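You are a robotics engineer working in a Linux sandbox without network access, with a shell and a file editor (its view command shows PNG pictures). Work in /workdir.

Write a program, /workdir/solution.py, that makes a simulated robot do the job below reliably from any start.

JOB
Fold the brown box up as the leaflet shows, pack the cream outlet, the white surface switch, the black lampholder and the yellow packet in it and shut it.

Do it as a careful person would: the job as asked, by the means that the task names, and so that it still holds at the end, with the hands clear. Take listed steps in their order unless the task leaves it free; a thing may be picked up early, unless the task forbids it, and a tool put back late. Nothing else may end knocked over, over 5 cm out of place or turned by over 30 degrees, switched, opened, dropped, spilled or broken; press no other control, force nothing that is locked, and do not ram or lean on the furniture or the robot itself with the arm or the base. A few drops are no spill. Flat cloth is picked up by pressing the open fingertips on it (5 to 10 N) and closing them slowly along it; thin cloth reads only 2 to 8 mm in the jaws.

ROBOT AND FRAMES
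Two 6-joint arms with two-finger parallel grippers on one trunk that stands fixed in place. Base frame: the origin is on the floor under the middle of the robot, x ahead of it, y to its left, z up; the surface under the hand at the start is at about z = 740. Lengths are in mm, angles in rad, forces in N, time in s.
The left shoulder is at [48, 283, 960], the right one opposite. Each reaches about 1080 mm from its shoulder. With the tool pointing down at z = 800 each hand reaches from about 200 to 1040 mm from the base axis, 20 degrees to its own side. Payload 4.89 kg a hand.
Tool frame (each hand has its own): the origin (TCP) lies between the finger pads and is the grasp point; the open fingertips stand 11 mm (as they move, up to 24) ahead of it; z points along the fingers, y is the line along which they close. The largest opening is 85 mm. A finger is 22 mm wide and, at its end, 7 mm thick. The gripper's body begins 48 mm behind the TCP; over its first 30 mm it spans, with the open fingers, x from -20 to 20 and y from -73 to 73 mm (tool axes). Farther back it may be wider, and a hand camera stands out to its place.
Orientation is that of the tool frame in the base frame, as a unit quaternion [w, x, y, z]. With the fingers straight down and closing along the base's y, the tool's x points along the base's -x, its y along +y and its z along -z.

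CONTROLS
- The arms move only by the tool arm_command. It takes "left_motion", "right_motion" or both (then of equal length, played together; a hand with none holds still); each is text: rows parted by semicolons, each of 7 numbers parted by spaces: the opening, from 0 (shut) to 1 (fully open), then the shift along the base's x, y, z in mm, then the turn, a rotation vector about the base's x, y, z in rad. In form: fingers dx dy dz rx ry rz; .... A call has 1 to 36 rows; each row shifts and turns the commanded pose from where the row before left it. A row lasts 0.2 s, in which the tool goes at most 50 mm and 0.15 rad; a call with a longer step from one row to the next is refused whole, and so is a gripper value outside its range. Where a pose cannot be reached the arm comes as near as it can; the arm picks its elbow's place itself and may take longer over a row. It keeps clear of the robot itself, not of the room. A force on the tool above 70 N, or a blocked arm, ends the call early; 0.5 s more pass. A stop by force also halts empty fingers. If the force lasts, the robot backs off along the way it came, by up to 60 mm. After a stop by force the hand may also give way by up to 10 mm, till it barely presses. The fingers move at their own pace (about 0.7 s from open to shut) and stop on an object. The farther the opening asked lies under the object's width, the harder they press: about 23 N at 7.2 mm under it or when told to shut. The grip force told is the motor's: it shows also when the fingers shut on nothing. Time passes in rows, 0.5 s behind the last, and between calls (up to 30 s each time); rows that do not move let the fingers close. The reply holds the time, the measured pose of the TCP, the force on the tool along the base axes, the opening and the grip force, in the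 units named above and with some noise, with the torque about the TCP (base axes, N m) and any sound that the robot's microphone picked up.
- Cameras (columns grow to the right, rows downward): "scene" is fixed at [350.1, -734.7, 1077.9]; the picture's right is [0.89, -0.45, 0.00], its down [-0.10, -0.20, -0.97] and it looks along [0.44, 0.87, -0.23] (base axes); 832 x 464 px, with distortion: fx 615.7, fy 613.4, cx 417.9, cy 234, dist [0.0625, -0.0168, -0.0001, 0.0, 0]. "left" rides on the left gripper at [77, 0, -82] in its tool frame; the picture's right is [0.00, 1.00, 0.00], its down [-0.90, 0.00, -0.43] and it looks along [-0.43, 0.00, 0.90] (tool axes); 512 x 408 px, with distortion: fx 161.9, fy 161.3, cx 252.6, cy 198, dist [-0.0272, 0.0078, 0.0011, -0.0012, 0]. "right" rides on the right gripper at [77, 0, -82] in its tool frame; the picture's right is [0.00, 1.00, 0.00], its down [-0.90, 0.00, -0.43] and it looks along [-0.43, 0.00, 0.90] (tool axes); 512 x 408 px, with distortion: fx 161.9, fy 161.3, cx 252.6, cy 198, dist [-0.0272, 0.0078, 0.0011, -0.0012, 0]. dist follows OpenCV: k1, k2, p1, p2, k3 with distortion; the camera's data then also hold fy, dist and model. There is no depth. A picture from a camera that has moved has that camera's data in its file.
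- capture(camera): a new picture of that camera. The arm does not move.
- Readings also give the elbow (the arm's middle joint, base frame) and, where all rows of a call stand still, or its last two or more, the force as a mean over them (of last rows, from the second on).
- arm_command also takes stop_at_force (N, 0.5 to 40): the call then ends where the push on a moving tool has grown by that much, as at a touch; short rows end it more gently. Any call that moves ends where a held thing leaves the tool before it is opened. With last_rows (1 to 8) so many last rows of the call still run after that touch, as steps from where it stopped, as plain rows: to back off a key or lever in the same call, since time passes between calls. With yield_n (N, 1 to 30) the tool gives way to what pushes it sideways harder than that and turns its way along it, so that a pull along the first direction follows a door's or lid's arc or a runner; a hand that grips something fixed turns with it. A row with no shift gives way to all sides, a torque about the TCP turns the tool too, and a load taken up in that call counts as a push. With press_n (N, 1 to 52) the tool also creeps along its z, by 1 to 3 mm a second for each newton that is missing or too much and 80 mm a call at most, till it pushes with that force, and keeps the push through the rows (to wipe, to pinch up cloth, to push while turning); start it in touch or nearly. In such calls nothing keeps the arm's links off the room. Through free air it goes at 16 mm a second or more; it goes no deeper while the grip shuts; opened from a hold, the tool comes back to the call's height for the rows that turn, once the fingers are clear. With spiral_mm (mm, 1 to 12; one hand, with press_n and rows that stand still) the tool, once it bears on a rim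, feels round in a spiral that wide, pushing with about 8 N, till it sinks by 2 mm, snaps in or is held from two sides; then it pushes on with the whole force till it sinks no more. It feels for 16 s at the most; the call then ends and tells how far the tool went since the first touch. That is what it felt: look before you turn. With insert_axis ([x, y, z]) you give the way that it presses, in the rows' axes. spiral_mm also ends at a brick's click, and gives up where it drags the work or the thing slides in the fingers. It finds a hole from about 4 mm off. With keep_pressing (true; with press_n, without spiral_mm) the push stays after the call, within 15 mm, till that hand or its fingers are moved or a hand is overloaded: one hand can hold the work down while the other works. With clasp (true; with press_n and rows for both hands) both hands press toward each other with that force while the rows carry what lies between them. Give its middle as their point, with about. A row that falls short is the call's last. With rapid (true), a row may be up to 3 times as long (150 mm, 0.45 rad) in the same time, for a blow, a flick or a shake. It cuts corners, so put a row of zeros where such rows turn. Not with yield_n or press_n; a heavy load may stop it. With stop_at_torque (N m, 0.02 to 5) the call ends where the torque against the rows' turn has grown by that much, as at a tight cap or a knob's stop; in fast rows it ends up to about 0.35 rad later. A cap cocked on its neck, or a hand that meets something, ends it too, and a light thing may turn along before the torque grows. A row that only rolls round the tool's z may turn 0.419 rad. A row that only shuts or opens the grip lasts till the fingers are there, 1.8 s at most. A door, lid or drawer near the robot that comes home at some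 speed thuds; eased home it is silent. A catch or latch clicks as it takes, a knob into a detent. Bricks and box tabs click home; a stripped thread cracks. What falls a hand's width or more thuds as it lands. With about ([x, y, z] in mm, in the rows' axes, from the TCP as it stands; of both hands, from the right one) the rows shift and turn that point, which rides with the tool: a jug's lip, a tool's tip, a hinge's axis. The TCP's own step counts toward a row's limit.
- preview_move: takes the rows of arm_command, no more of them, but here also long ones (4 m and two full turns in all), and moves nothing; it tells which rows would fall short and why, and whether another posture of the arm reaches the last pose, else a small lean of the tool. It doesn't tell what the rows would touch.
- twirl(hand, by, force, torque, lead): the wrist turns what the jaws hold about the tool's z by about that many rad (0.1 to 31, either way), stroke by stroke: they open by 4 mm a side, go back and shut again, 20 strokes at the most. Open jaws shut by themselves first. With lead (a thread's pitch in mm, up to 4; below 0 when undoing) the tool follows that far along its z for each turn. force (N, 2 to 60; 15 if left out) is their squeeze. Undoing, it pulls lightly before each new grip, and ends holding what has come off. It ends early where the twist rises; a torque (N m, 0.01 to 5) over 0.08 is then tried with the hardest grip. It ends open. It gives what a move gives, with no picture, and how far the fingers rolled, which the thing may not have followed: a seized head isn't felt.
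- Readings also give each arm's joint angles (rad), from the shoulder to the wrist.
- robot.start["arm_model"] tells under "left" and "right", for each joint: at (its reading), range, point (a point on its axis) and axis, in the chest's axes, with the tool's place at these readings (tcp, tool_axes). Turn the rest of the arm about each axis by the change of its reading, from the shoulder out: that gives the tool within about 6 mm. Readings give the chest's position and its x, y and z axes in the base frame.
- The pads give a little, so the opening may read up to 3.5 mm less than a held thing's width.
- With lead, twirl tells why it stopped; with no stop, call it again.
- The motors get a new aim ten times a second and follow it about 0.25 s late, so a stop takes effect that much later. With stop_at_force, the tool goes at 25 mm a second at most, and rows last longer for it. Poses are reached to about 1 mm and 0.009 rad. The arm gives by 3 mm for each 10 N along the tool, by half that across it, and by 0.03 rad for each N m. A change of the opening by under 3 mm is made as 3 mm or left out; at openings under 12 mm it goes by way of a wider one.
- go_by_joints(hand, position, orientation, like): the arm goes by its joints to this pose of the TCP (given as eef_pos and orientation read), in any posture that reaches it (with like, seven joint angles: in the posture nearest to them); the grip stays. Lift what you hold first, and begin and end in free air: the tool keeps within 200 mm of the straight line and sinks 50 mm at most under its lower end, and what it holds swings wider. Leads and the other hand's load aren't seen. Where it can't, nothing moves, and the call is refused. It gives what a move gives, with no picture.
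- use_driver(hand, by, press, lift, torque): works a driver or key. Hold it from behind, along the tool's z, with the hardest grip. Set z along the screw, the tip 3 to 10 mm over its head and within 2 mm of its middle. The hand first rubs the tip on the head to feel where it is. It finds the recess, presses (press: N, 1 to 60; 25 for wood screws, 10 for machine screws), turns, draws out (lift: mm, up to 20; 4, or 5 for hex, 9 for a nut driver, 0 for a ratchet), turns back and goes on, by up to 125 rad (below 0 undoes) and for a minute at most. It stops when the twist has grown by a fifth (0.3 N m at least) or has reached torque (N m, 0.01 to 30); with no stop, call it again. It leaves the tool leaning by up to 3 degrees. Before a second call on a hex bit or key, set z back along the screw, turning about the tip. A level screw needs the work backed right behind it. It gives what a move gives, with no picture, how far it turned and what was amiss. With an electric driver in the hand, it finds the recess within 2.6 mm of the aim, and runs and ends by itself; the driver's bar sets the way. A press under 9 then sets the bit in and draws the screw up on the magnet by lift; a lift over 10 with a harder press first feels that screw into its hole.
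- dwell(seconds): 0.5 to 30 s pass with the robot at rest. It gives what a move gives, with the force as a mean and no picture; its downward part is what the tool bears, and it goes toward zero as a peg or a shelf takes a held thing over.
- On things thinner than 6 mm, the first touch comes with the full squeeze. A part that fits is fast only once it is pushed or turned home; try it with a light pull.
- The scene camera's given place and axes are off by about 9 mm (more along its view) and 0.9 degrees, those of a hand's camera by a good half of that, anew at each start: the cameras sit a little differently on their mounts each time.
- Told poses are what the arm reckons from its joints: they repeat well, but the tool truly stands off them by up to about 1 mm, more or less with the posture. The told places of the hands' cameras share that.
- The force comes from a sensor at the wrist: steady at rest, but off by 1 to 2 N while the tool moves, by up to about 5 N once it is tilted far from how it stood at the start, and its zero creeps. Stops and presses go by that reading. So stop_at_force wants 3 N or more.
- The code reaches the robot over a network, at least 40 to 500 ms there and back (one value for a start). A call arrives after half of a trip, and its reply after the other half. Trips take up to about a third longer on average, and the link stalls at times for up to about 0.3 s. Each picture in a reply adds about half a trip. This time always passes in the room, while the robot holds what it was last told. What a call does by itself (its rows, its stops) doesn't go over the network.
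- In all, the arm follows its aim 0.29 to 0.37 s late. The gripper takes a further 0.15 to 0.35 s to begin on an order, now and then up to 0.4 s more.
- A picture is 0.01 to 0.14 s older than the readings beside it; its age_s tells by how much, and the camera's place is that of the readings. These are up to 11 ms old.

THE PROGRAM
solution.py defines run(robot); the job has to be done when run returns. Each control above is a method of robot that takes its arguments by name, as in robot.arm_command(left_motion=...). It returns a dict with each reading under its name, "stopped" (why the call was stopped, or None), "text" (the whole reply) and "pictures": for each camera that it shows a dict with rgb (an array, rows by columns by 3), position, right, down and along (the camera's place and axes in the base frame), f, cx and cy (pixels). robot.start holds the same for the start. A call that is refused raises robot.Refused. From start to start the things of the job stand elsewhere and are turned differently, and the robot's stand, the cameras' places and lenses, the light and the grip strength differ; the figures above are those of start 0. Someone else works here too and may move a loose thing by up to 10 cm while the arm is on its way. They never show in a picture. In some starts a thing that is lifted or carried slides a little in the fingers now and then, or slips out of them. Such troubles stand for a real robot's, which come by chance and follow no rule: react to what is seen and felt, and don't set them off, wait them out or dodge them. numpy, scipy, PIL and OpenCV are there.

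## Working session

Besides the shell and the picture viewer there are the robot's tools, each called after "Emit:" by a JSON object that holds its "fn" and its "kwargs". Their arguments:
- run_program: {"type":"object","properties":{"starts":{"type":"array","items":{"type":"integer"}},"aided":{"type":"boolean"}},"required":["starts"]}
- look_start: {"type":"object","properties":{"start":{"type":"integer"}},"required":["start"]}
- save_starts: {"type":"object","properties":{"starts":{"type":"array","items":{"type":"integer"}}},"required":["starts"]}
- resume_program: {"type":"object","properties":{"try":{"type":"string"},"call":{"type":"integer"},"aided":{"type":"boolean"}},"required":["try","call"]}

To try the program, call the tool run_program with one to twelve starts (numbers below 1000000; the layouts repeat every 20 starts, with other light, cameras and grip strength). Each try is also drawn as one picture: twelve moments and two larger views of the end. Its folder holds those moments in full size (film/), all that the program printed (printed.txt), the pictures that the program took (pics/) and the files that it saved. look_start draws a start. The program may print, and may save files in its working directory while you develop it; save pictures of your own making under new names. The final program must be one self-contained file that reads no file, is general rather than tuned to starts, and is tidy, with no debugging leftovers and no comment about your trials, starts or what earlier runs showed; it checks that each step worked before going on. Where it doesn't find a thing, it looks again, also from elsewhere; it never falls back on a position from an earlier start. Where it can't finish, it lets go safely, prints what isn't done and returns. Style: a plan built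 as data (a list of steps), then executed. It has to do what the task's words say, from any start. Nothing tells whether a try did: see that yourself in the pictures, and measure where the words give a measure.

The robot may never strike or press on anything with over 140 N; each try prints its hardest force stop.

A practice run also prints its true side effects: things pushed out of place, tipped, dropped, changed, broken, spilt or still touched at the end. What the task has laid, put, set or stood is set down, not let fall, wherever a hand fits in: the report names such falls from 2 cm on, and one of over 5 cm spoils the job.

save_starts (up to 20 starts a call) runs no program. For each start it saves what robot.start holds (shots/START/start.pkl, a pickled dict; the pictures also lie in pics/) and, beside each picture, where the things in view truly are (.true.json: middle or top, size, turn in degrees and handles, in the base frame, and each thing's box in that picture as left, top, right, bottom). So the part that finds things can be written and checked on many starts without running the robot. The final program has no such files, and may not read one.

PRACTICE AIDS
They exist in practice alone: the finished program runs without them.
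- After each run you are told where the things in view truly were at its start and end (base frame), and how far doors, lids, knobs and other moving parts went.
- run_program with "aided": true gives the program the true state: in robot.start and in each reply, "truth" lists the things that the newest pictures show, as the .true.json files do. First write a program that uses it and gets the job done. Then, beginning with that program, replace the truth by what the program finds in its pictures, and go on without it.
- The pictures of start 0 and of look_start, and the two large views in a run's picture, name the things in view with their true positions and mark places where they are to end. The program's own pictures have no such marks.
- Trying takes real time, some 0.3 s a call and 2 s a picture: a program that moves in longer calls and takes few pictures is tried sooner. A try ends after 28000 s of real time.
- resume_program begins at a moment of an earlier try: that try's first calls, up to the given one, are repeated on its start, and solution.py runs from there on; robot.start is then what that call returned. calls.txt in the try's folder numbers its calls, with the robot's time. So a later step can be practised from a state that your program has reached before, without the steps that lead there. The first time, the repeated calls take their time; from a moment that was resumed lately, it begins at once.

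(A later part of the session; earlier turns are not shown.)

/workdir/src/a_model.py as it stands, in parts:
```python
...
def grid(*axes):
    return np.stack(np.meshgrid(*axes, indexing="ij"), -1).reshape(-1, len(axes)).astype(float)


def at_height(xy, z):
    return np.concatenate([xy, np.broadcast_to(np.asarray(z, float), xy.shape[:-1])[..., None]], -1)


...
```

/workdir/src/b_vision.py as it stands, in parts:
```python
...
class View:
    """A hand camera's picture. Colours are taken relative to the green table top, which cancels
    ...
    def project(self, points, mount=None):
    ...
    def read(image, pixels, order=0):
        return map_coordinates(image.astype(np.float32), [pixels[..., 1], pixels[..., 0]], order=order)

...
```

```bash
cd /workdir; for f in e1 e2 e4 e5 e7 viz t1 t2; do echo "=== $f"; cat dev/$f.py; done; ls runs | tail -20; ls runs/037_start2 shots shots/0
```

```text
=== e1
def run(robot):
    b=Bot(robot); locate(b); b.cap('left'); locate(b)
    ear(b,'left',-1); ear(b,'left',1); nudge(b,'left')
    swap(b,'left',(0,55),(-115,-150),DOWN,ww=50)
    ear(b,'right',-1); ear(b,'right',1); nudge(b,'right')
    swap(b,'right',(45,-30),(-200,30),HR=rz(135)@DOWN,w=30)
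    b.cap('left'); b.cap('scene'); b.say('left')
=== e2
def run(robot):
    b=Bot(robot); locate(b); b.cap('scene'); locate(b,True); h='left'; w=42; y=30
    b.go('right',b.here('right'),hold=3,press_n=35,keep_pressing=True)
    R=lambda t:ry(-t)@OUT[h]
    Q=lambda x,z:b.pose([x-11,y,z],DOWN)
    O=lambda x,z,t,w=w:b.pose([x+w/2*cos(t),y,z+w/2*sin(t)],R(t),w)
    b.go(h,[Q(-195,60),Q(-195,8)]); b.go(h,Q(-195,-4),step=2,stop_at_force=4); z0=b.tip(h)[2]
    b.go(h,Q(-175,z0),step=1,stop_at_force=4); e=b.tip(h)[0]+11+184.3; print('e',e)
    def E(F,T,I,d=2):
        A=np.cumsum([F,T,I]); Ls=np.array([49.3,6.5,46.8-d]); return -81.7+e-Ls@cos(A),z0+Ls@sin(A)
    b.go(h,[Q(*E(*a)) for a in [(0,0,0,3.5),(0,0,0,3.5),(4,2,2,3.5),(9,5,5,3),(13,9,9),(17,13,12)]],step=5); b.say(h)
    for a in [(22,35,13),(28,60,13),(40,65,13),(55,65,13),(70,65,13),(80,65,13)]:
        b.go(h,Q(*E(*a)),step=5); b.say(h,str(a))
    b.dwell(5)
    b.go(h,[Q(-120,95),Q(-150,100)],step=15); b.say(h)
    b.go(h,O(-170,75,20)); b.go(h,O(-170,55,20)); b.say(h)
    for p in [(-145,52,25),(-125,48,30),(-100,44,30),(-88,40,30),(-84,32,30),(-84,24,25),(-84,20,12),(-84,20,0),(-84,20,0,32),(-84,20,0,22),(-84,20,0,15),(-84,20,0,10)]:
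        b.go(h,O(*p),step=8,turn=0.07,hold=2); b.say(h,str(p))
    b.cap('scene'); b.cap('right'); b.cap('left')
    b.go(h,O(-90,20,0,22),hold=3); up(b,h); b.say(h); b.cap('scene'); b.cap('right'); b.cap('left')
=== e4
def FT(b,x,z,t,w,y=40): return b.pose([x+w/2*cos(t),y,z+w/2*sin(t)],ry(-t)@OUT['left'],w)
def BT(b,a,w,s,t):
    if a<=90: x,z=81.5+202.2*cos(a)+1.35,1.35+202.2*sin(a)-s
    else: r=152.9-s; x,z=81.5+r*cos(a)+1.35*sin(a),50.65+r*sin(a)-1.35*cos(a)
    return FT(b,x-w*cos(t),z-w*sin(t),t,w)
def shut(b):
    h='left'; HR=ry(-30)@DOWN
    b.go(h,FT(b,185,230,0,70))
    b.go('right',b.pose([-100,-45,110],HR,50)); b.go('right',b.pose([-80,-45,64],HR,50))
    b.go('right',b.pose([-80,-45,45],HR,50),step=2,stop_at_force=5)
    b.go('right',b.here('right'),hold=5,press_n=20,keep_pressing=True,insert_axis=[0,0,-1]); b.say('right','hold')
    b.go(h,FT(b,185,125,0,70),step=15); b.cap('scene'); b.say(h,'behind')
    b.go(h,[BT(b,a,70,12,0) for a in range(40,91,5)],step=10); b.cap('scene'); b.say(h,'90')
    P=lambda a,w=70:BT(b,a,w,min(30,12+(a-90)*.4),(a-90)*0.42)
    b.go(h,[P(a) for a in range(95,126,5)],step=10); b.cap('scene'); b.say(h,'125')
    b.go(h,[P(a) for a in (128,131,134,137)],step=3,stop_at_force=6); b.cap('scene'); b.say(h,'137')
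    b.sync(['right']); b.go('right',b.here('right',[-15,0,15])); b.sync(['right'])
    b.go('right',[b.pose([-110,-170,110],HR,0),b.pose([120,-170,110],DOWN,0),b.pose([120,-30,110],DOWN,0),b.pose([120,-30,30],DOWN,0)]); locate(b)
    b.go('right',b.pose([93.9,-30,30],DOWN,0),step=5); b.cap('scene'); b.say('right','backstop')
    b.go(h,[P(a) for a in (140,145,150)],step=3,stop_at_force=6); b.cap('scene'); b.say(h,'150')
    b.go(h,[P(150,w) for w in (62,54,48,42)],hold=2); b.cap('scene'); b.say(h,'pinch')
    for k in [(-64,75,30,42),(-67,62,33,42),(-68,58,22,42),(-76,57,10,42),(-76,54,0,42),(-76,50,0,42)]:
        b.go(h,FT(b,*k),step=3,turn=0.05,stop_at_force=10); b.cap('scene'); b.say(h,str(k))
    b.dwell(10); b.sync()
    b.go('right',b.here('right',[15,0,0]),step=3); b.say('right','backstop off')
    for dz in (5,10,30):
        b.go(h,b.here(h,[0,0,dz]),step=2); b.dwell(1); b.cap('scene'); b.say(h)
    b.go('right',b.here('right',[0,0,100]))
    b.dwell(30); b.cap('scene'); b.say(h); b.dwell(30); b.cap('scene'); b.say(h)
def run(robot):
    b=Bot(robot); b.show=['B','lid','Lw','Rw','flap']; locate(b); b.cap('scene'); locate(b,True)
    b.go('right',b.pose([60,-150,110],OUT['right'])); b.go('left',b.pose([300,100,90],OUT['left'])); b.go('left',lp(b,'left',[345,40,90],DOWN))
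    hold2(b,'right',(165,-45))
    flapfold(b,'left',(283.6,35),(1,0),41.2,DOWN,118)
    b.go('left',b.pose([260,150,90],DOWN)); b.go('left',b.pose([225,150,90],OUT['left']))
    flapfold(b,'left',(225,87.5),(0,1),40.5,OUT['left'],PEAK)
    up(b,'right'); b.go('right',lp(b,'right',[195,-150,90],OUT['right']))
    hold2(b,'left',(215,45),OUT['left'],w=50)
    flapfold(b,'right',(195,-87.5),(0,-1),40.5,OUT['right'],PEAK)
    up(b,'left'); b.go('right',b.pose([30,-120,100],OUT['right'])); b.cap('scene')
    raise_back(b); shut(b)
PEAK=158
=== e5
def FT(b,x,z,t,w,y=35): return b.pose([x+w/2*cos(t),y,z+w/2*sin(t)],ry(-t)@OUT['left'],w)
def BT(b,a,w,s,t):
    if a<=90: x,z=81.5+202.2*cos(a)+1.35,1.35+202.2*sin(a)-s
    else: r=152.9-s; x,z=81.5+r*cos(a)+1.35*sin(a),50.65+r*sin(a)-1.35*cos(a)
    return FT(b,x-w*cos(t),z-w*sin(t),t,w)
def pack(b):
    h='right'
    b.go('left',b.pose([50,250,200],DOWN,85))
    for n,xy,zt in [('cream outlet',(-22,32),14),('white surface switch',(-28,-40),12),('black lampholder',(43,30),14),('yellow packet',(35,-38),9)]:
        t=b.T[n]; c=np.array(t['centre']); w=t['size'][0]; yaw=(t['yaw']+90+90)%180-90; R=rz(yaw)@DOWN
        P=lambda z,w:(np.array([c[0],c[1],750+z+tipz(w)]),R,w)
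        b.go(h,[P(90,w+16),P(zt,w+16)]); b.dwell(); f0=b.f(h)
        b.go(h,P(zt,w-3),hold=5); b.go(h,P(70,w-3)); b.dwell(); print(n,'weight',b.f(h)-f0,b.last[h+'_grip_width'],b.last[h+'_grasp_force'])
        b.go(h,[b.pose([*xy,62+zt],DOWN,w-3),b.pose([*xy,10+zt],DOWN,w-3)],step=25)
        b.go(h,b.pose([*xy,zt-2],DOWN,w-3),step=2,stop_at_force=3); b.say(h,'down')
        b.go(h,b.here(h,w=w+8),hold=4); up(b,h); b.cap(h); locate(b)
def shut(b):
    h='left'; HR=ry(-30)@DOWN
    b.go(h,BT(b,42,76,-80,-15))
    b.go('right',b.pose([-100,-45,110],HR,50)); b.go('right',b.pose([-80,-45,64],HR,50))
    b.go('right',b.pose([-80,-45,45],HR,50),step=2,stop_at_force=5)
    b.go('right',b.here('right'),hold=5,press_n=20,keep_pressing=True,insert_axis=[0,0,-1]); b.say('right','hold')
    b.go(h,[BT(b,33,76,-80,-15),BT(b,33,76,0,-15)],step=15); b.cap('scene'); b.say(h,'behind')
    b.go(h,[BT(b,a,76,12,-15) for a in range(40,91,5)],step=10); b.cap('scene'); b.say(h,'90')
    P=lambda a,w=76,t=-15:BT(b,a,w,min(35,12+(a-90)*.6),t)
    b.go(h,[P(a) for a in range(95,126,5)],step=10); b.cap('scene'); b.say(h,'125')
    b.go(h,[P(a) for a in (128,131,134,137)],step=3,stop_at_force=6); b.cap('scene'); b.say(h,'137')
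    b.go(h,[P(137,w) for w in (68,60,53)],hold=2); b.cap('scene'); b.say(h,'trap')
    b.sync(['right']); b.go('right',b.here('right',[-15,0,15])); b.sync(['right']); SR=rx(25)@DOWN
    b.go('right',[b.pose([-110,-170,110],HR,40),b.pose([120,-170,110],SR,40),b.pose([120,-100,70],SR,40),b.pose([120,5,30],SR,40)])
    b.go('right',b.pose([93.9,5,30],SR,40),step=5); b.cap('scene'); b.say('right','backstop')
    b.go(h,[P(a,w,g+a-180) for a,w,g in [(141,52,30),(145,49,33),(149,46,37),(153,43,41),(156,42,42)]],step=3,turn=0.05); b.cap('scene'); b.say(h,'squeezed')
    for k in [(-67,62,25,42),(-68,58,20,42),(-76,57,10,42),(-76,54,0,42),(-76,50,0,42)]:
        b.go(h,FT(b,*k),step=3,turn=0.05,stop_at_force=10); b.cap('scene'); b.say(h,str(k))
    b.dwell(10); b.sync()
    b.go('right',b.here('right',[15,0,0]),step=3); b.say('right','backstop off')
    for dz in (5,10,30):
        b.go(h,b.here(h,[0,0,dz]),step=2); b.dwell(1); b.cap('scene'); b.say(h)
    b.go('right',b.here('right',[0,0,100]))
    b.dwell(30); b.cap('scene'); b.say(h); b.dwell(30); b.cap('scene'); b.say(h)
def run(robot):
    b=Bot(robot); b.show=['B','lid','Lw','Rw','flap']; b.cap('scene'); b.cap('right'); locate(b,True)
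    pack(b); shut(b)
=== e7
def run(robot):
    b=Bot(robot); locate(b); o,B=b.o,b.B; print(o,np.degrees(np.arctan2(B[1,0],B[0,0])))
    W=lambda x,y,z,R=DOWN:(np.array([x,y,z],float),R,85)
    b.move(**{h:W(*b.p(h)[:2],1085) for h in H})
    V=[]
    def cap(h): V.append((h,robot.capture(camera=h)['pictures'][h]))
    for x in (720,470):
        b.move(left=W(x,230,1085),right=W(x,-170,1085)); cap('left'); cap('right')
    c=o+B@[40,0,0]
    for h in H:
        b.go(OTHER[h],W(470,c[1]-SG[h]*350,1040))
        for r,z in ((0,250),(-90,170),(90,170),(0,110)):
            R=rz(r)@DOWN; b.go(h,W(*(c-R[:,0]*20)[:2],740+z,R)); cap(h)
        b.go(h,W(470,c[1]+SG[h]*350,1040))
    pickle.dump((V,o,B,b.T),open('views.pkl','wb'))
=== viz
import numpy as np, cv2, pickle
def project(c,P):
    d=np.asarray(P,float)-c['position']
    z=d@c['along']; x=d@c['right']/z; y=d@c['down']/z
    k1,k2,p1,p2,k3=c['dist']; r2=x*x+y*y; k=1+r2*(k1+r2*(k2+r2*k3))
    xd=x*k+2*p1*x*y+p2*(r2+2*x*x); yd=y*k+p1*(r2+2*y*y)+2*p2*x*y
    return np.stack([c['cx']+c['f']*xd,c['cy']+c['fy']*yd],-1)
def rect(c,o,X,Y,xr,yr,s=3):
    xs=np.arange(xr[0],xr[1],1/s); ys=np.arange(yr[1],yr[0],-1/s)
    P=o+xs[None,:,None]*X+ys[:,None,None]*Y
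    uv=project(c,P).astype(np.float32)
    return cv2.remap(c['rgb'],uv[...,0],uv[...,1],cv2.INTER_CUBIC)
def grid(im,xr,yr,s,st=20):
    im=im.copy()
    for x in range(int(np.ceil(xr[0]/st))*st,xr[1],st):
        u=int((x-xr[0])*s); cv2.line(im,(u,0),(u,8),(255,255,255),1); cv2.putText(im,str(x),(u-10,20),0,0.33,(255,255,255),1)
        for y in range(int(np.ceil(yr[0]/st))*st,yr[1],st): cv2.circle(im,(u,int((yr[1]-y)*s)),1,(255,0,0),-1)
    for y in range(int(np.ceil(yr[0]/st))*st,yr[1],st):
        v=int((yr[1]-y)*s); cv2.putText(im,str(y),(2,v+3),0,0.33,(255,255,255),1)
    return im
def save(n,im): cv2.imwrite(n,im[...,::-1])
=== t1
import sys,time,pickle; sys.path.insert(0,'dev')
exec(open('src/a_model.py').read()+open('src/b_vision.py').read())
np.set_printoptions(precision=2,suppress=True,linewidth=200)
for s in (2,9,11,16,17):
    V,o,B,T=pickle.load(open(f'runs/037_start{s}/views.pkl','rb'))
    M={h:np.zeros(7) for h in HANDS}; t=time.time()
    vs=[View(h,p,M[h]) for h,p in V]; t1=time.time()
    b=search_box([vs[0],vs[2]],dict(x=600,y=200,heading=0),240,180); t2=time.time()
    print(s,'true',o[:2],'%.2f'%np.degrees(np.arctan2(B[1,0],B[0,0])),'search',b)
    b,e,n=fit_box(vs,b,dict(x=20,y=20,heading=5),(14,9,4,2,2),True)
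    print('  fit',np.array([b[k] for k in PLACE]),np.array(list(e.values())),n,M,'%.1f %.1f %.1f'%(t1-t,t2-t1,time.time()-t2))
    for v in vs[4:]:
        c,e,n=fit_box([v],b,dict(x=5,y=5,heading=2)); print('   ',v.hand[0],np.array([c[k]-b[k] for k in PLACE]),n,end='')
    print()
=== t2
import sys,time,pickle,json; sys.path.insert(0,'dev')
exec(open('src/a_model.py').read()+open('src/b_vision.py').read())
np.set_printoptions(precision=2,suppress=True,linewidth=200)
def f(vs,o,a):
    R=[search_box(vs,dict(x=600,y=200,heading=h),240,45) for h in (0,90,180,270)]
    R.sort(key=lambda r:-r[0]); b=R[0][1]
    print(np.array([r[0] for r in R]),np.array([b['x']-o[0],b['y']-o[1],wrap(b['heading']-a)]))
for s in (2,9,11,16,17):
    V,o,B,T=pickle.load(open(f'runs/037_start{s}/views.pkl','rb'))
    vs=[View(h,p,np.zeros(7)) for h,p in V]
    f([vs[0],vs[2]],o,np.degrees(np.arctan2(B[1,0],B[0,0])))
for s in range(20):
    d=pickle.load(open(f'shots/{s}/start.pkl','rb')); T={t['name']:t for t in json.load(open(f'shots/{s}/pics/000_left.true.json'))['things']}
    f([View('left',d['pictures']['left'],np.zeros(7))],T['brown box']['centre'],T['brown box']['yaw']+90)
022_start0
023_start0
024_start0
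025_start0
026_start0
027_start0
028_start0
029_start0
030_start0
031_start0
032_start0
033_start0
034_start0
035_start0
036_start0
037_start11
037_start16
037_start17
037_start2
037_start9
runs/037_start2:
calls.txt
film
film.png
pics
printed.txt
solution.py
views.pkl

shots:
0
1
10
11
12
13
14
15
16
17
18
19
2
3
4
5
6
7
8
9

shots/0:
pics
start.pkl
```

```bash
cd /workdir; ls runs/037_start16/pics runs/035_start0 runs/035_start0/film; python -c "
import cv2,numpy as np,glob
fs=sorted(glob.glob('runs/037_start16/pics/*.png')); print(fs)
ims=[cv2.imread(f) for f in fs if 'scene' not in f][2:8]
cv2.imwrite('my/s16.png',np.vstack([np.hstack(ims[:3]),np.hstack(ims[3:6])]))
"
```

```text
runs/035_start0:
calls.txt
film
film.png
pics
printed.txt
solution.py

runs/035_start0/film:
00_293s.png
01_346s.png
02_394s.png
03_462s.png
04_520s.png
05_560s.png
06_567s.png
07_580s.png
08_587s.png
09_605s.png
10_614s.png
11_676s.png

runs/037_start16/pics:
000_left.json
000_left.png
000_right.json
000_right.png
000_scene.json
000_scene.png
003_left.json
003_left.png
004_right.json
004_right.png
007_left.json
007_left.png
008_right.json
008_right.png
011_left.json
011_left.png
014_left.json
014_left.png
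016_left.json
016_left.png
019_left.json
019_left.png
024_right.json
024_right.png
026_right.json
026_right.png
029_right.json
029_right.png
031_right.json
031_right.png
['runs/037_start16/pics/000_left.png', 'runs/037_start16/pics/000_right.png', 'runs/037_start16/pics/000_scene.png', 'runs/037_start16/pics/003_left.png', 'runs/037_start16/pics/004_right.png', 'runs/037_start16/pics/007_left.png', 'runs/037_start16/pics/008_right.png', 'runs/037_start16/pics/011_left.png', 'runs/037_start16/pics/014_left.png', 'runs/037_start16/pics/016_left.png', 'runs/037_start16/pics/019_left.png', 'runs/037_start16/pics/024_right.png', 'runs/037_start16/pics/026_right.png', 'runs/037_start16/pics/029_right.png', 'runs/037_start16/pics/031_right.png']
```

View /workdir/my/s16.png

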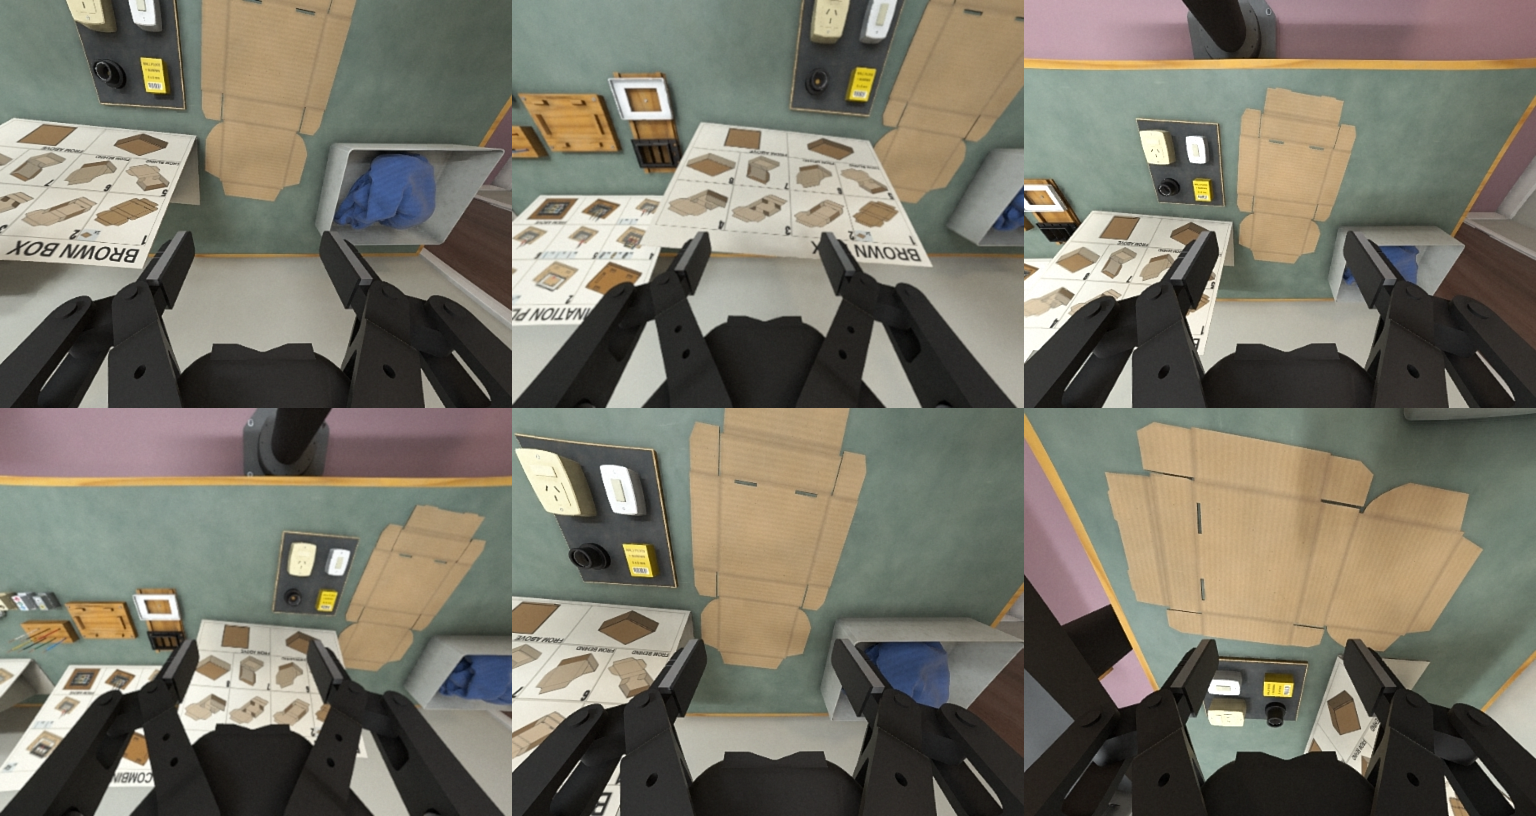

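View /workdir/runs/035_start0/film.png

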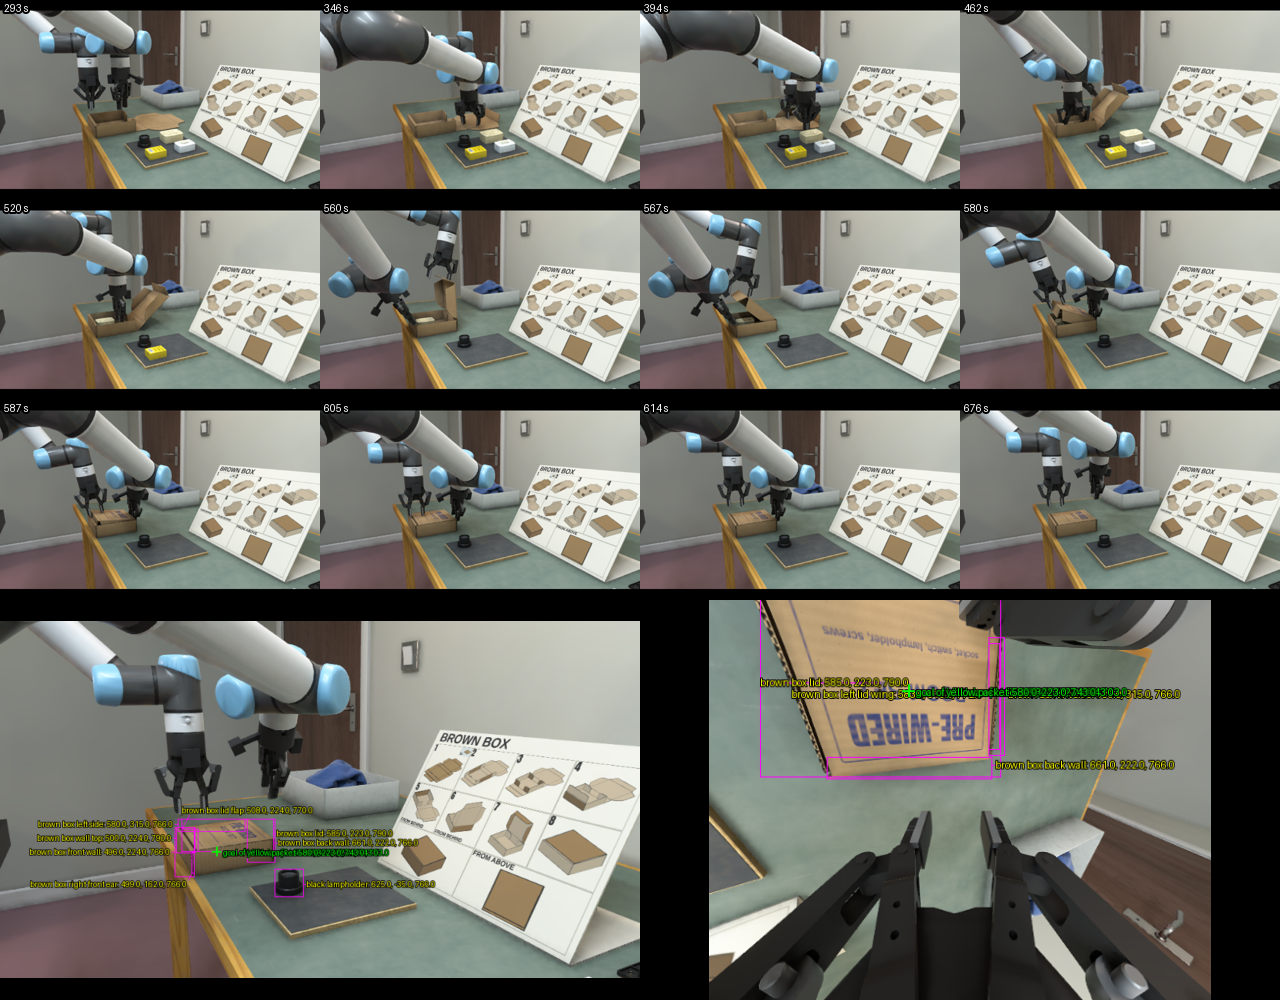

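```bash
cd /workdir; cat > dev/t3.py <<'E'
import sys,time,pickle,json; sys.path.insert(0,'dev')
exec(open('src/a_model.py').read()+open('src/b_vision.py').read())
np.set_printoptions(precision=1,suppress=True,linewidth=200)
for s in range(20):
    T={}
    for c in ('left','right','scene'):
        T.update({t['name']:t for t in json.load(open(f'shots/{s}/pics/000_{c}.true.json'))['things']})
    N=['cream outlet','white surface switch','black lampholder','yellow packet']
    if s==0: print([k for k in T if not k.startswith('brown box ')]); print([T[n] for n in N])
    print(s,np.array(T['brown box']['centre'][:2]),T['brown box']['yaw']+90,[(np.array(T[n]['centre'][:2]).round().tolist(),T[n]['yaw']) for n in N if n in T])
ims=[]
for s in range(20):
    d=pickle.load(open(f'shots/{s}/start.pkl','rb')); v=View('right',d['pictures']['right'],np.zeros(7))
    T={t['name']:t for t in json.load(open(f'shots/{s}/pics/000_scene.true.json'))['things']}
    c=np.mean([T[n]['centre'][:2] for n in N if n in T],0)
    P=at_height(grid(np.arange(170,-170,-1.2),np.arange(170,-170,-1.2))+c,760); px=v.project(P).reshape(284,284,2).astype(np.float32)
    ims.append(cv2.remap(v.picture['rgb'],px[...,0],px[...,1],cv2.INTER_LINEAR))
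cv2.imwrite('my/items.png',np.vstack([np.hstack(ims[i:i+5]) for i in range(0,20,5)])[...,::-1])
E
python dev/t3.py
```

```text
['brown box', 'cream outlet', 'white surface switch', 'black lampholder', 'yellow packet', 'small black board', 'card box leaflet', 'white face plate']
[{'name': 'cream outlet', 'centre': [730.0, -35.0, 765.0], 'size': [56.0, 76.0, 31.0], 'yaw': -90.0, 'tilt': 0, 'foot_top_z': [750.0, 781.0], 'box': [415, 307, 476, 347]}, {'name': 'white surface switch', 'centre': [730.0, -127.0, 763.0], 'size': [42.0, 62.0, 27.0], 'yaw': -90.0, 'tilt': 0, 'foot_top_z': [750.0, 776.0], 'box': [453, 335, 508, 371]}, {'name': 'black lampholder', 'centre': [625.0, -35.0, 766.0], 'size': [48.0, 48.0, 33.0], 'yaw': -90.0, 'tilt': 0, 'foot_top_z': [750.0, 783.0], 'box': [357, 322, 394, 358]}, {'name': 'yellow packet', 'centre': [625.0, -127.0, 761.0], 'size': [40.0, 56.0, 22.0], 'yaw': -90.0, 'tilt': 0, 'foot_top_z': [750.0, 772.0], 'box': [376, 351, 433, 390]}]
0 [719. 238.] -8.0 [([730.0, -35.0], -90.0), ([730.0, -127.0], -90.0), ([625.0, -35.0], -90.0), ([625.0, -127.0], -90.0)]
1 [487.  47.] -2.0 [([578.0, -187.0], -99.0), ([563.0, -277.0], -99.0), ([474.0, -169.0], -99.0), ([459.0, -260.0], -99.0)]
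2 [623. 174.] 4.0 [([681.0, -154.0], -118.0), ([638.0, -236.0], -118.0), ([588.0, -106.0], -118.0), ([545.0, -187.0], -118.0)]
3 [683. 255.] -16.0 [([698.0, -27.0], -21.0), ([784.0, -59.0], -21.0), ([660.0, -125.0], -21.0), ([746.0, -158.0], -21.0)]
4 [496. 105.] -3.0 [([559.0, -236.0], -136.0), ([493.0, -299.0], -136.0), ([486.0, -160.0], -136.0), ([420.0, -224.0], -136.0)]
5 [547. 238.] -2.0 [([583.0, -134.0], 99.0), ([568.0, -44.0], 99.0), ([686.0, -118.0], 99.0), ([672.0, -27.0], 99.0)]
6 [572. 191.] 7.0 [([442.0, -70.0], 24.0), ([526.0, -33.0], 24.0), ([485.0, -166.0], 24.0), ([569.0, -128.0], 24.0)]
7 [503. 207.] 9.0 [([558.0, -167.0], -159.0), ([472.0, -200.0], -159.0), ([521.0, -69.0], -159.0), ([435.0, -102.0], -159.0)]
8 [671. 130.] -10.0 [([648.0, -156.0], -49.0), ([708.0, -225.0], -49.0), ([569.0, -225.0], -49.0), ([629.0, -295.0], -49.0)]
9 [683. 150.] -30.0 [([712.0, -235.0], 168.0), ([622.0, -216.0], 168.0), ([734.0, -133.0], 168.0), ([644.0, -113.0], 168.0)]
10 [678. 210.] 2.0 [([756.0, -19.0], -80.0), ([773.0, -109.0], -80.0), ([653.0, -37.0], -80.0), ([669.0, -128.0], -80.0)]
11 [685. 244.] 120.0 [([532.0, -76.0], 8.0), ([624.0, -64.0], 8.0), ([546.0, -180.0], 8.0), ([637.0, -168.0], 8.0)]
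12 [548.  36.] -1.0 [([510.0, -324.0], 80.0), ([526.0, -234.0], 80.0), ([613.0, -343.0], 80.0), ([629.0, -252.0], 80.0)]
13 [641. 284.] -7.0 [([687.0, -113.0], 178.0), ([595.0, -110.0], 178.0), ([691.0, -8.0], 178.0), ([599.0, -6.0], 178.0)]
14 [462. 131.] -12.0 [([492.0, -157.0], -17.0), ([581.0, -183.0], -17.0), ([462.0, -258.0], -17.0), ([551.0, -284.0], -17.0)]
15 [674. 127.] -27.0 [([730.0, -135.0], -90.0), ([730.0, -227.0], -90.0), ([625.0, -135.0], -90.0), ([625.0, -227.0], -90.0)]
16 [526. 266.] -8.0 [([453.0, -52.0], 86.0), ([459.0, 39.0], 86.0), ([557.0, -60.0], 86.0), ([564.0, 32.0], 86.0)]
17 [594. 176.] 13.0 [([575.0, -60.0], -51.0), ([634.0, -131.0], -51.0), ([494.0, -126.0], -51.0), ([553.0, -197.0], -51.0)]
18 [560. 146.] -5.0 [([655.0, -105.0], -87.0), ([661.0, -197.0], -87.0), ([550.0, -111.0], -87.0), ([556.0, -203.0], -87.0)]
19 [603. 178.] 108.0 [([555.0, -231.0], 86.0), ([562.0, -139.0], 86.0), ([660.0, -239.0], 86.0), ([666.0, -147.0], 86.0)]
```

View /workdir/my/items.png

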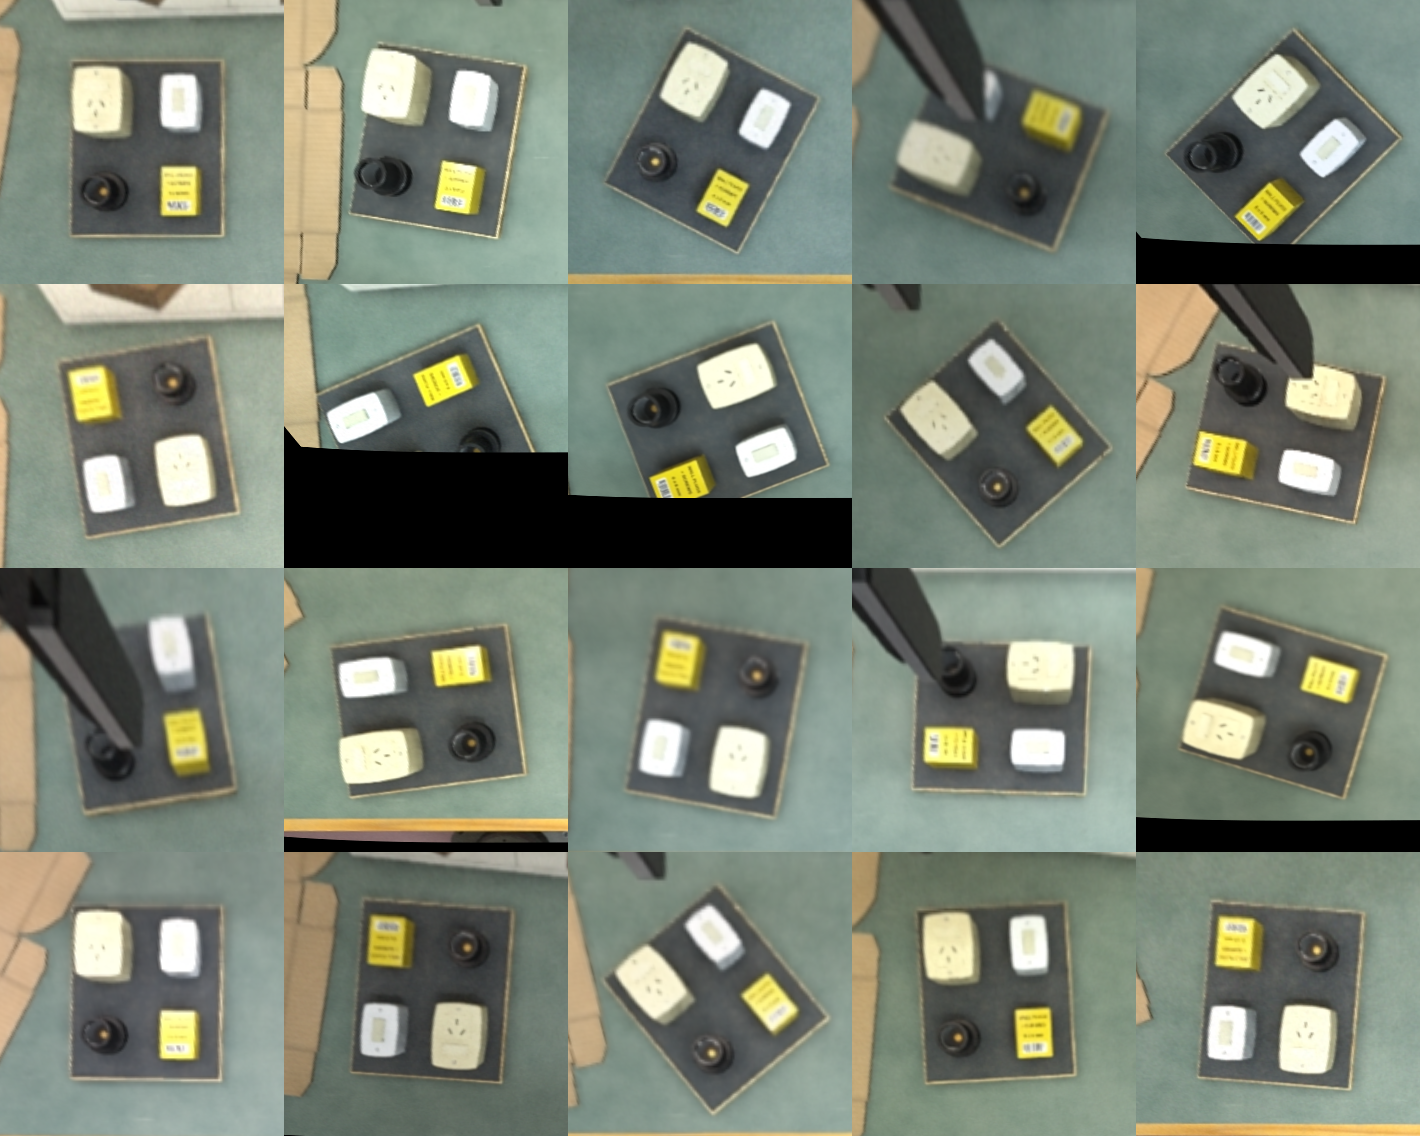

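```bash
cd /workdir; grep -h "STOP" runs/*/printed.txt | sort | uniq -c | sort -rn | head; grep -h "  >" runs/*/printed.txt | cut -c1-150 | sed 's/[0-9]\+/N/g' | sort | uniq -c | sort -rn | head -12; sed -n 1,12p runs/035_start0/calls.txt | cut -c1-220; python - <<'E'
import json
for s in (0,16,11):
    T={}
    for c in ('left','right','scene'):
        T.update({t['name']:t for t in json.load(open(f'/workdir/shots/{s}/pics/000_{c}.true.json'))['things']})
    print([(k,t['centre'],t.get('size'),t.get('yaw')) for k,t in T.items() if k in('small black board','card box leaflet','white face plate') or 'tub' in k])
E
```

```text
      1 STOP stopped in row 5 (left hand): the force on the tool passed its limit at 92 N (the readings are from after the stop) (hand on the other arm); the commanded pose is now the measured one
      1 STOP stopped in row 4 (left hand): the force on the tool passed its limit at 74 N (the readings are from after the stop); the commanded pose is now the measured one
      1 STOP stopped in row 3 (right hand): the held thing left the tool; the commanded pose is now the measured one
      1 STOP stopped in row 3 (left hand): the held thing left the tool; the commanded pose is now the measured one
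      1 STOP stopped in row 2 (left hand): the held thing left the tool; the commanded pose is now the measured one
     38   > stops so far: N, the hardest at N N
      4   > left hand out of reach, approached as far as the arm can: row N (row N: joint N at its end (N is at the shoulder); short by N.N mm and N.N rad)
      3   > right hand out of reach, approached as far as the arm can: row N (row N: the arm would meet the other arm; short by N.N mm and N.N rad)
      3   > right hand out of reach, approached as far as the arm can: row N (row N: joint N at its end (N is at the shoulder); short by N.N mm and N.N rad)
      3   > left hand out of reach, approached as far as the arm can: row N (row N: the arm would meet the other arm; short by N.N mm and N.N rad)
      1   > right hand out of reach, approached as far as the arm can: row N (row N: joint N at its end (N is at the shoulder); short by N.N mm and N.N rad
      1   > left hand out of reach, approached as far as the arm can: row N (row N: the arm would meet the robot's body; short by N.N mm and N.N rad)
      1   > left hand out of reach, approached as far as the arm can: row N (row N: joint N at its end (N is at the shoulder); short by N.N mm and N.N rad
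      1   > heard: thud
      1   > heard: click, click
1 2.9 s arm_command
2 4.8 s arm_command
3 6.4 s arm_command
4 10.1 s arm_command
5 11.2 s arm_command
6 12.6 s arm_command
7 14.5 s arm_command
8 16.0 s arm_command
9 17.1 s arm_command
10 18.3 s arm_command
11 21.6 s arm_command
12 22.7 s arm_command
[('small black board', [680.0, -80.0, 745.0], [190.0, 220.0, 10.0], -90.0), ('card box leaflet', [946.0, -180.0, 873.0], [420.0, 193.0, 265.0], -88.0), ('white face plate', [790.0, -495.0, 757.0], [118.0, 79.0, 9.0], -90.0)]
[('card box leaflet', [753.0, -126.0, 873.0], [420.0, 193.0, 265.0], -96.0), ('small black board', [506.0, -11.0, 745.0], [190.0, 220.0, 10.0], 86.0), ('white face plate', [590.0, -445.0, 757.0], [118.0, 79.0, 9.0], -90.0)]
[('white face plate', [740.0, -495.0, 757.0], [118.0, 79.0, 9.0], -90.0), ('card box leaflet', [919.0, -188.0, 873.0], [420.0, 193.0, 265.0], -108.0)]
```

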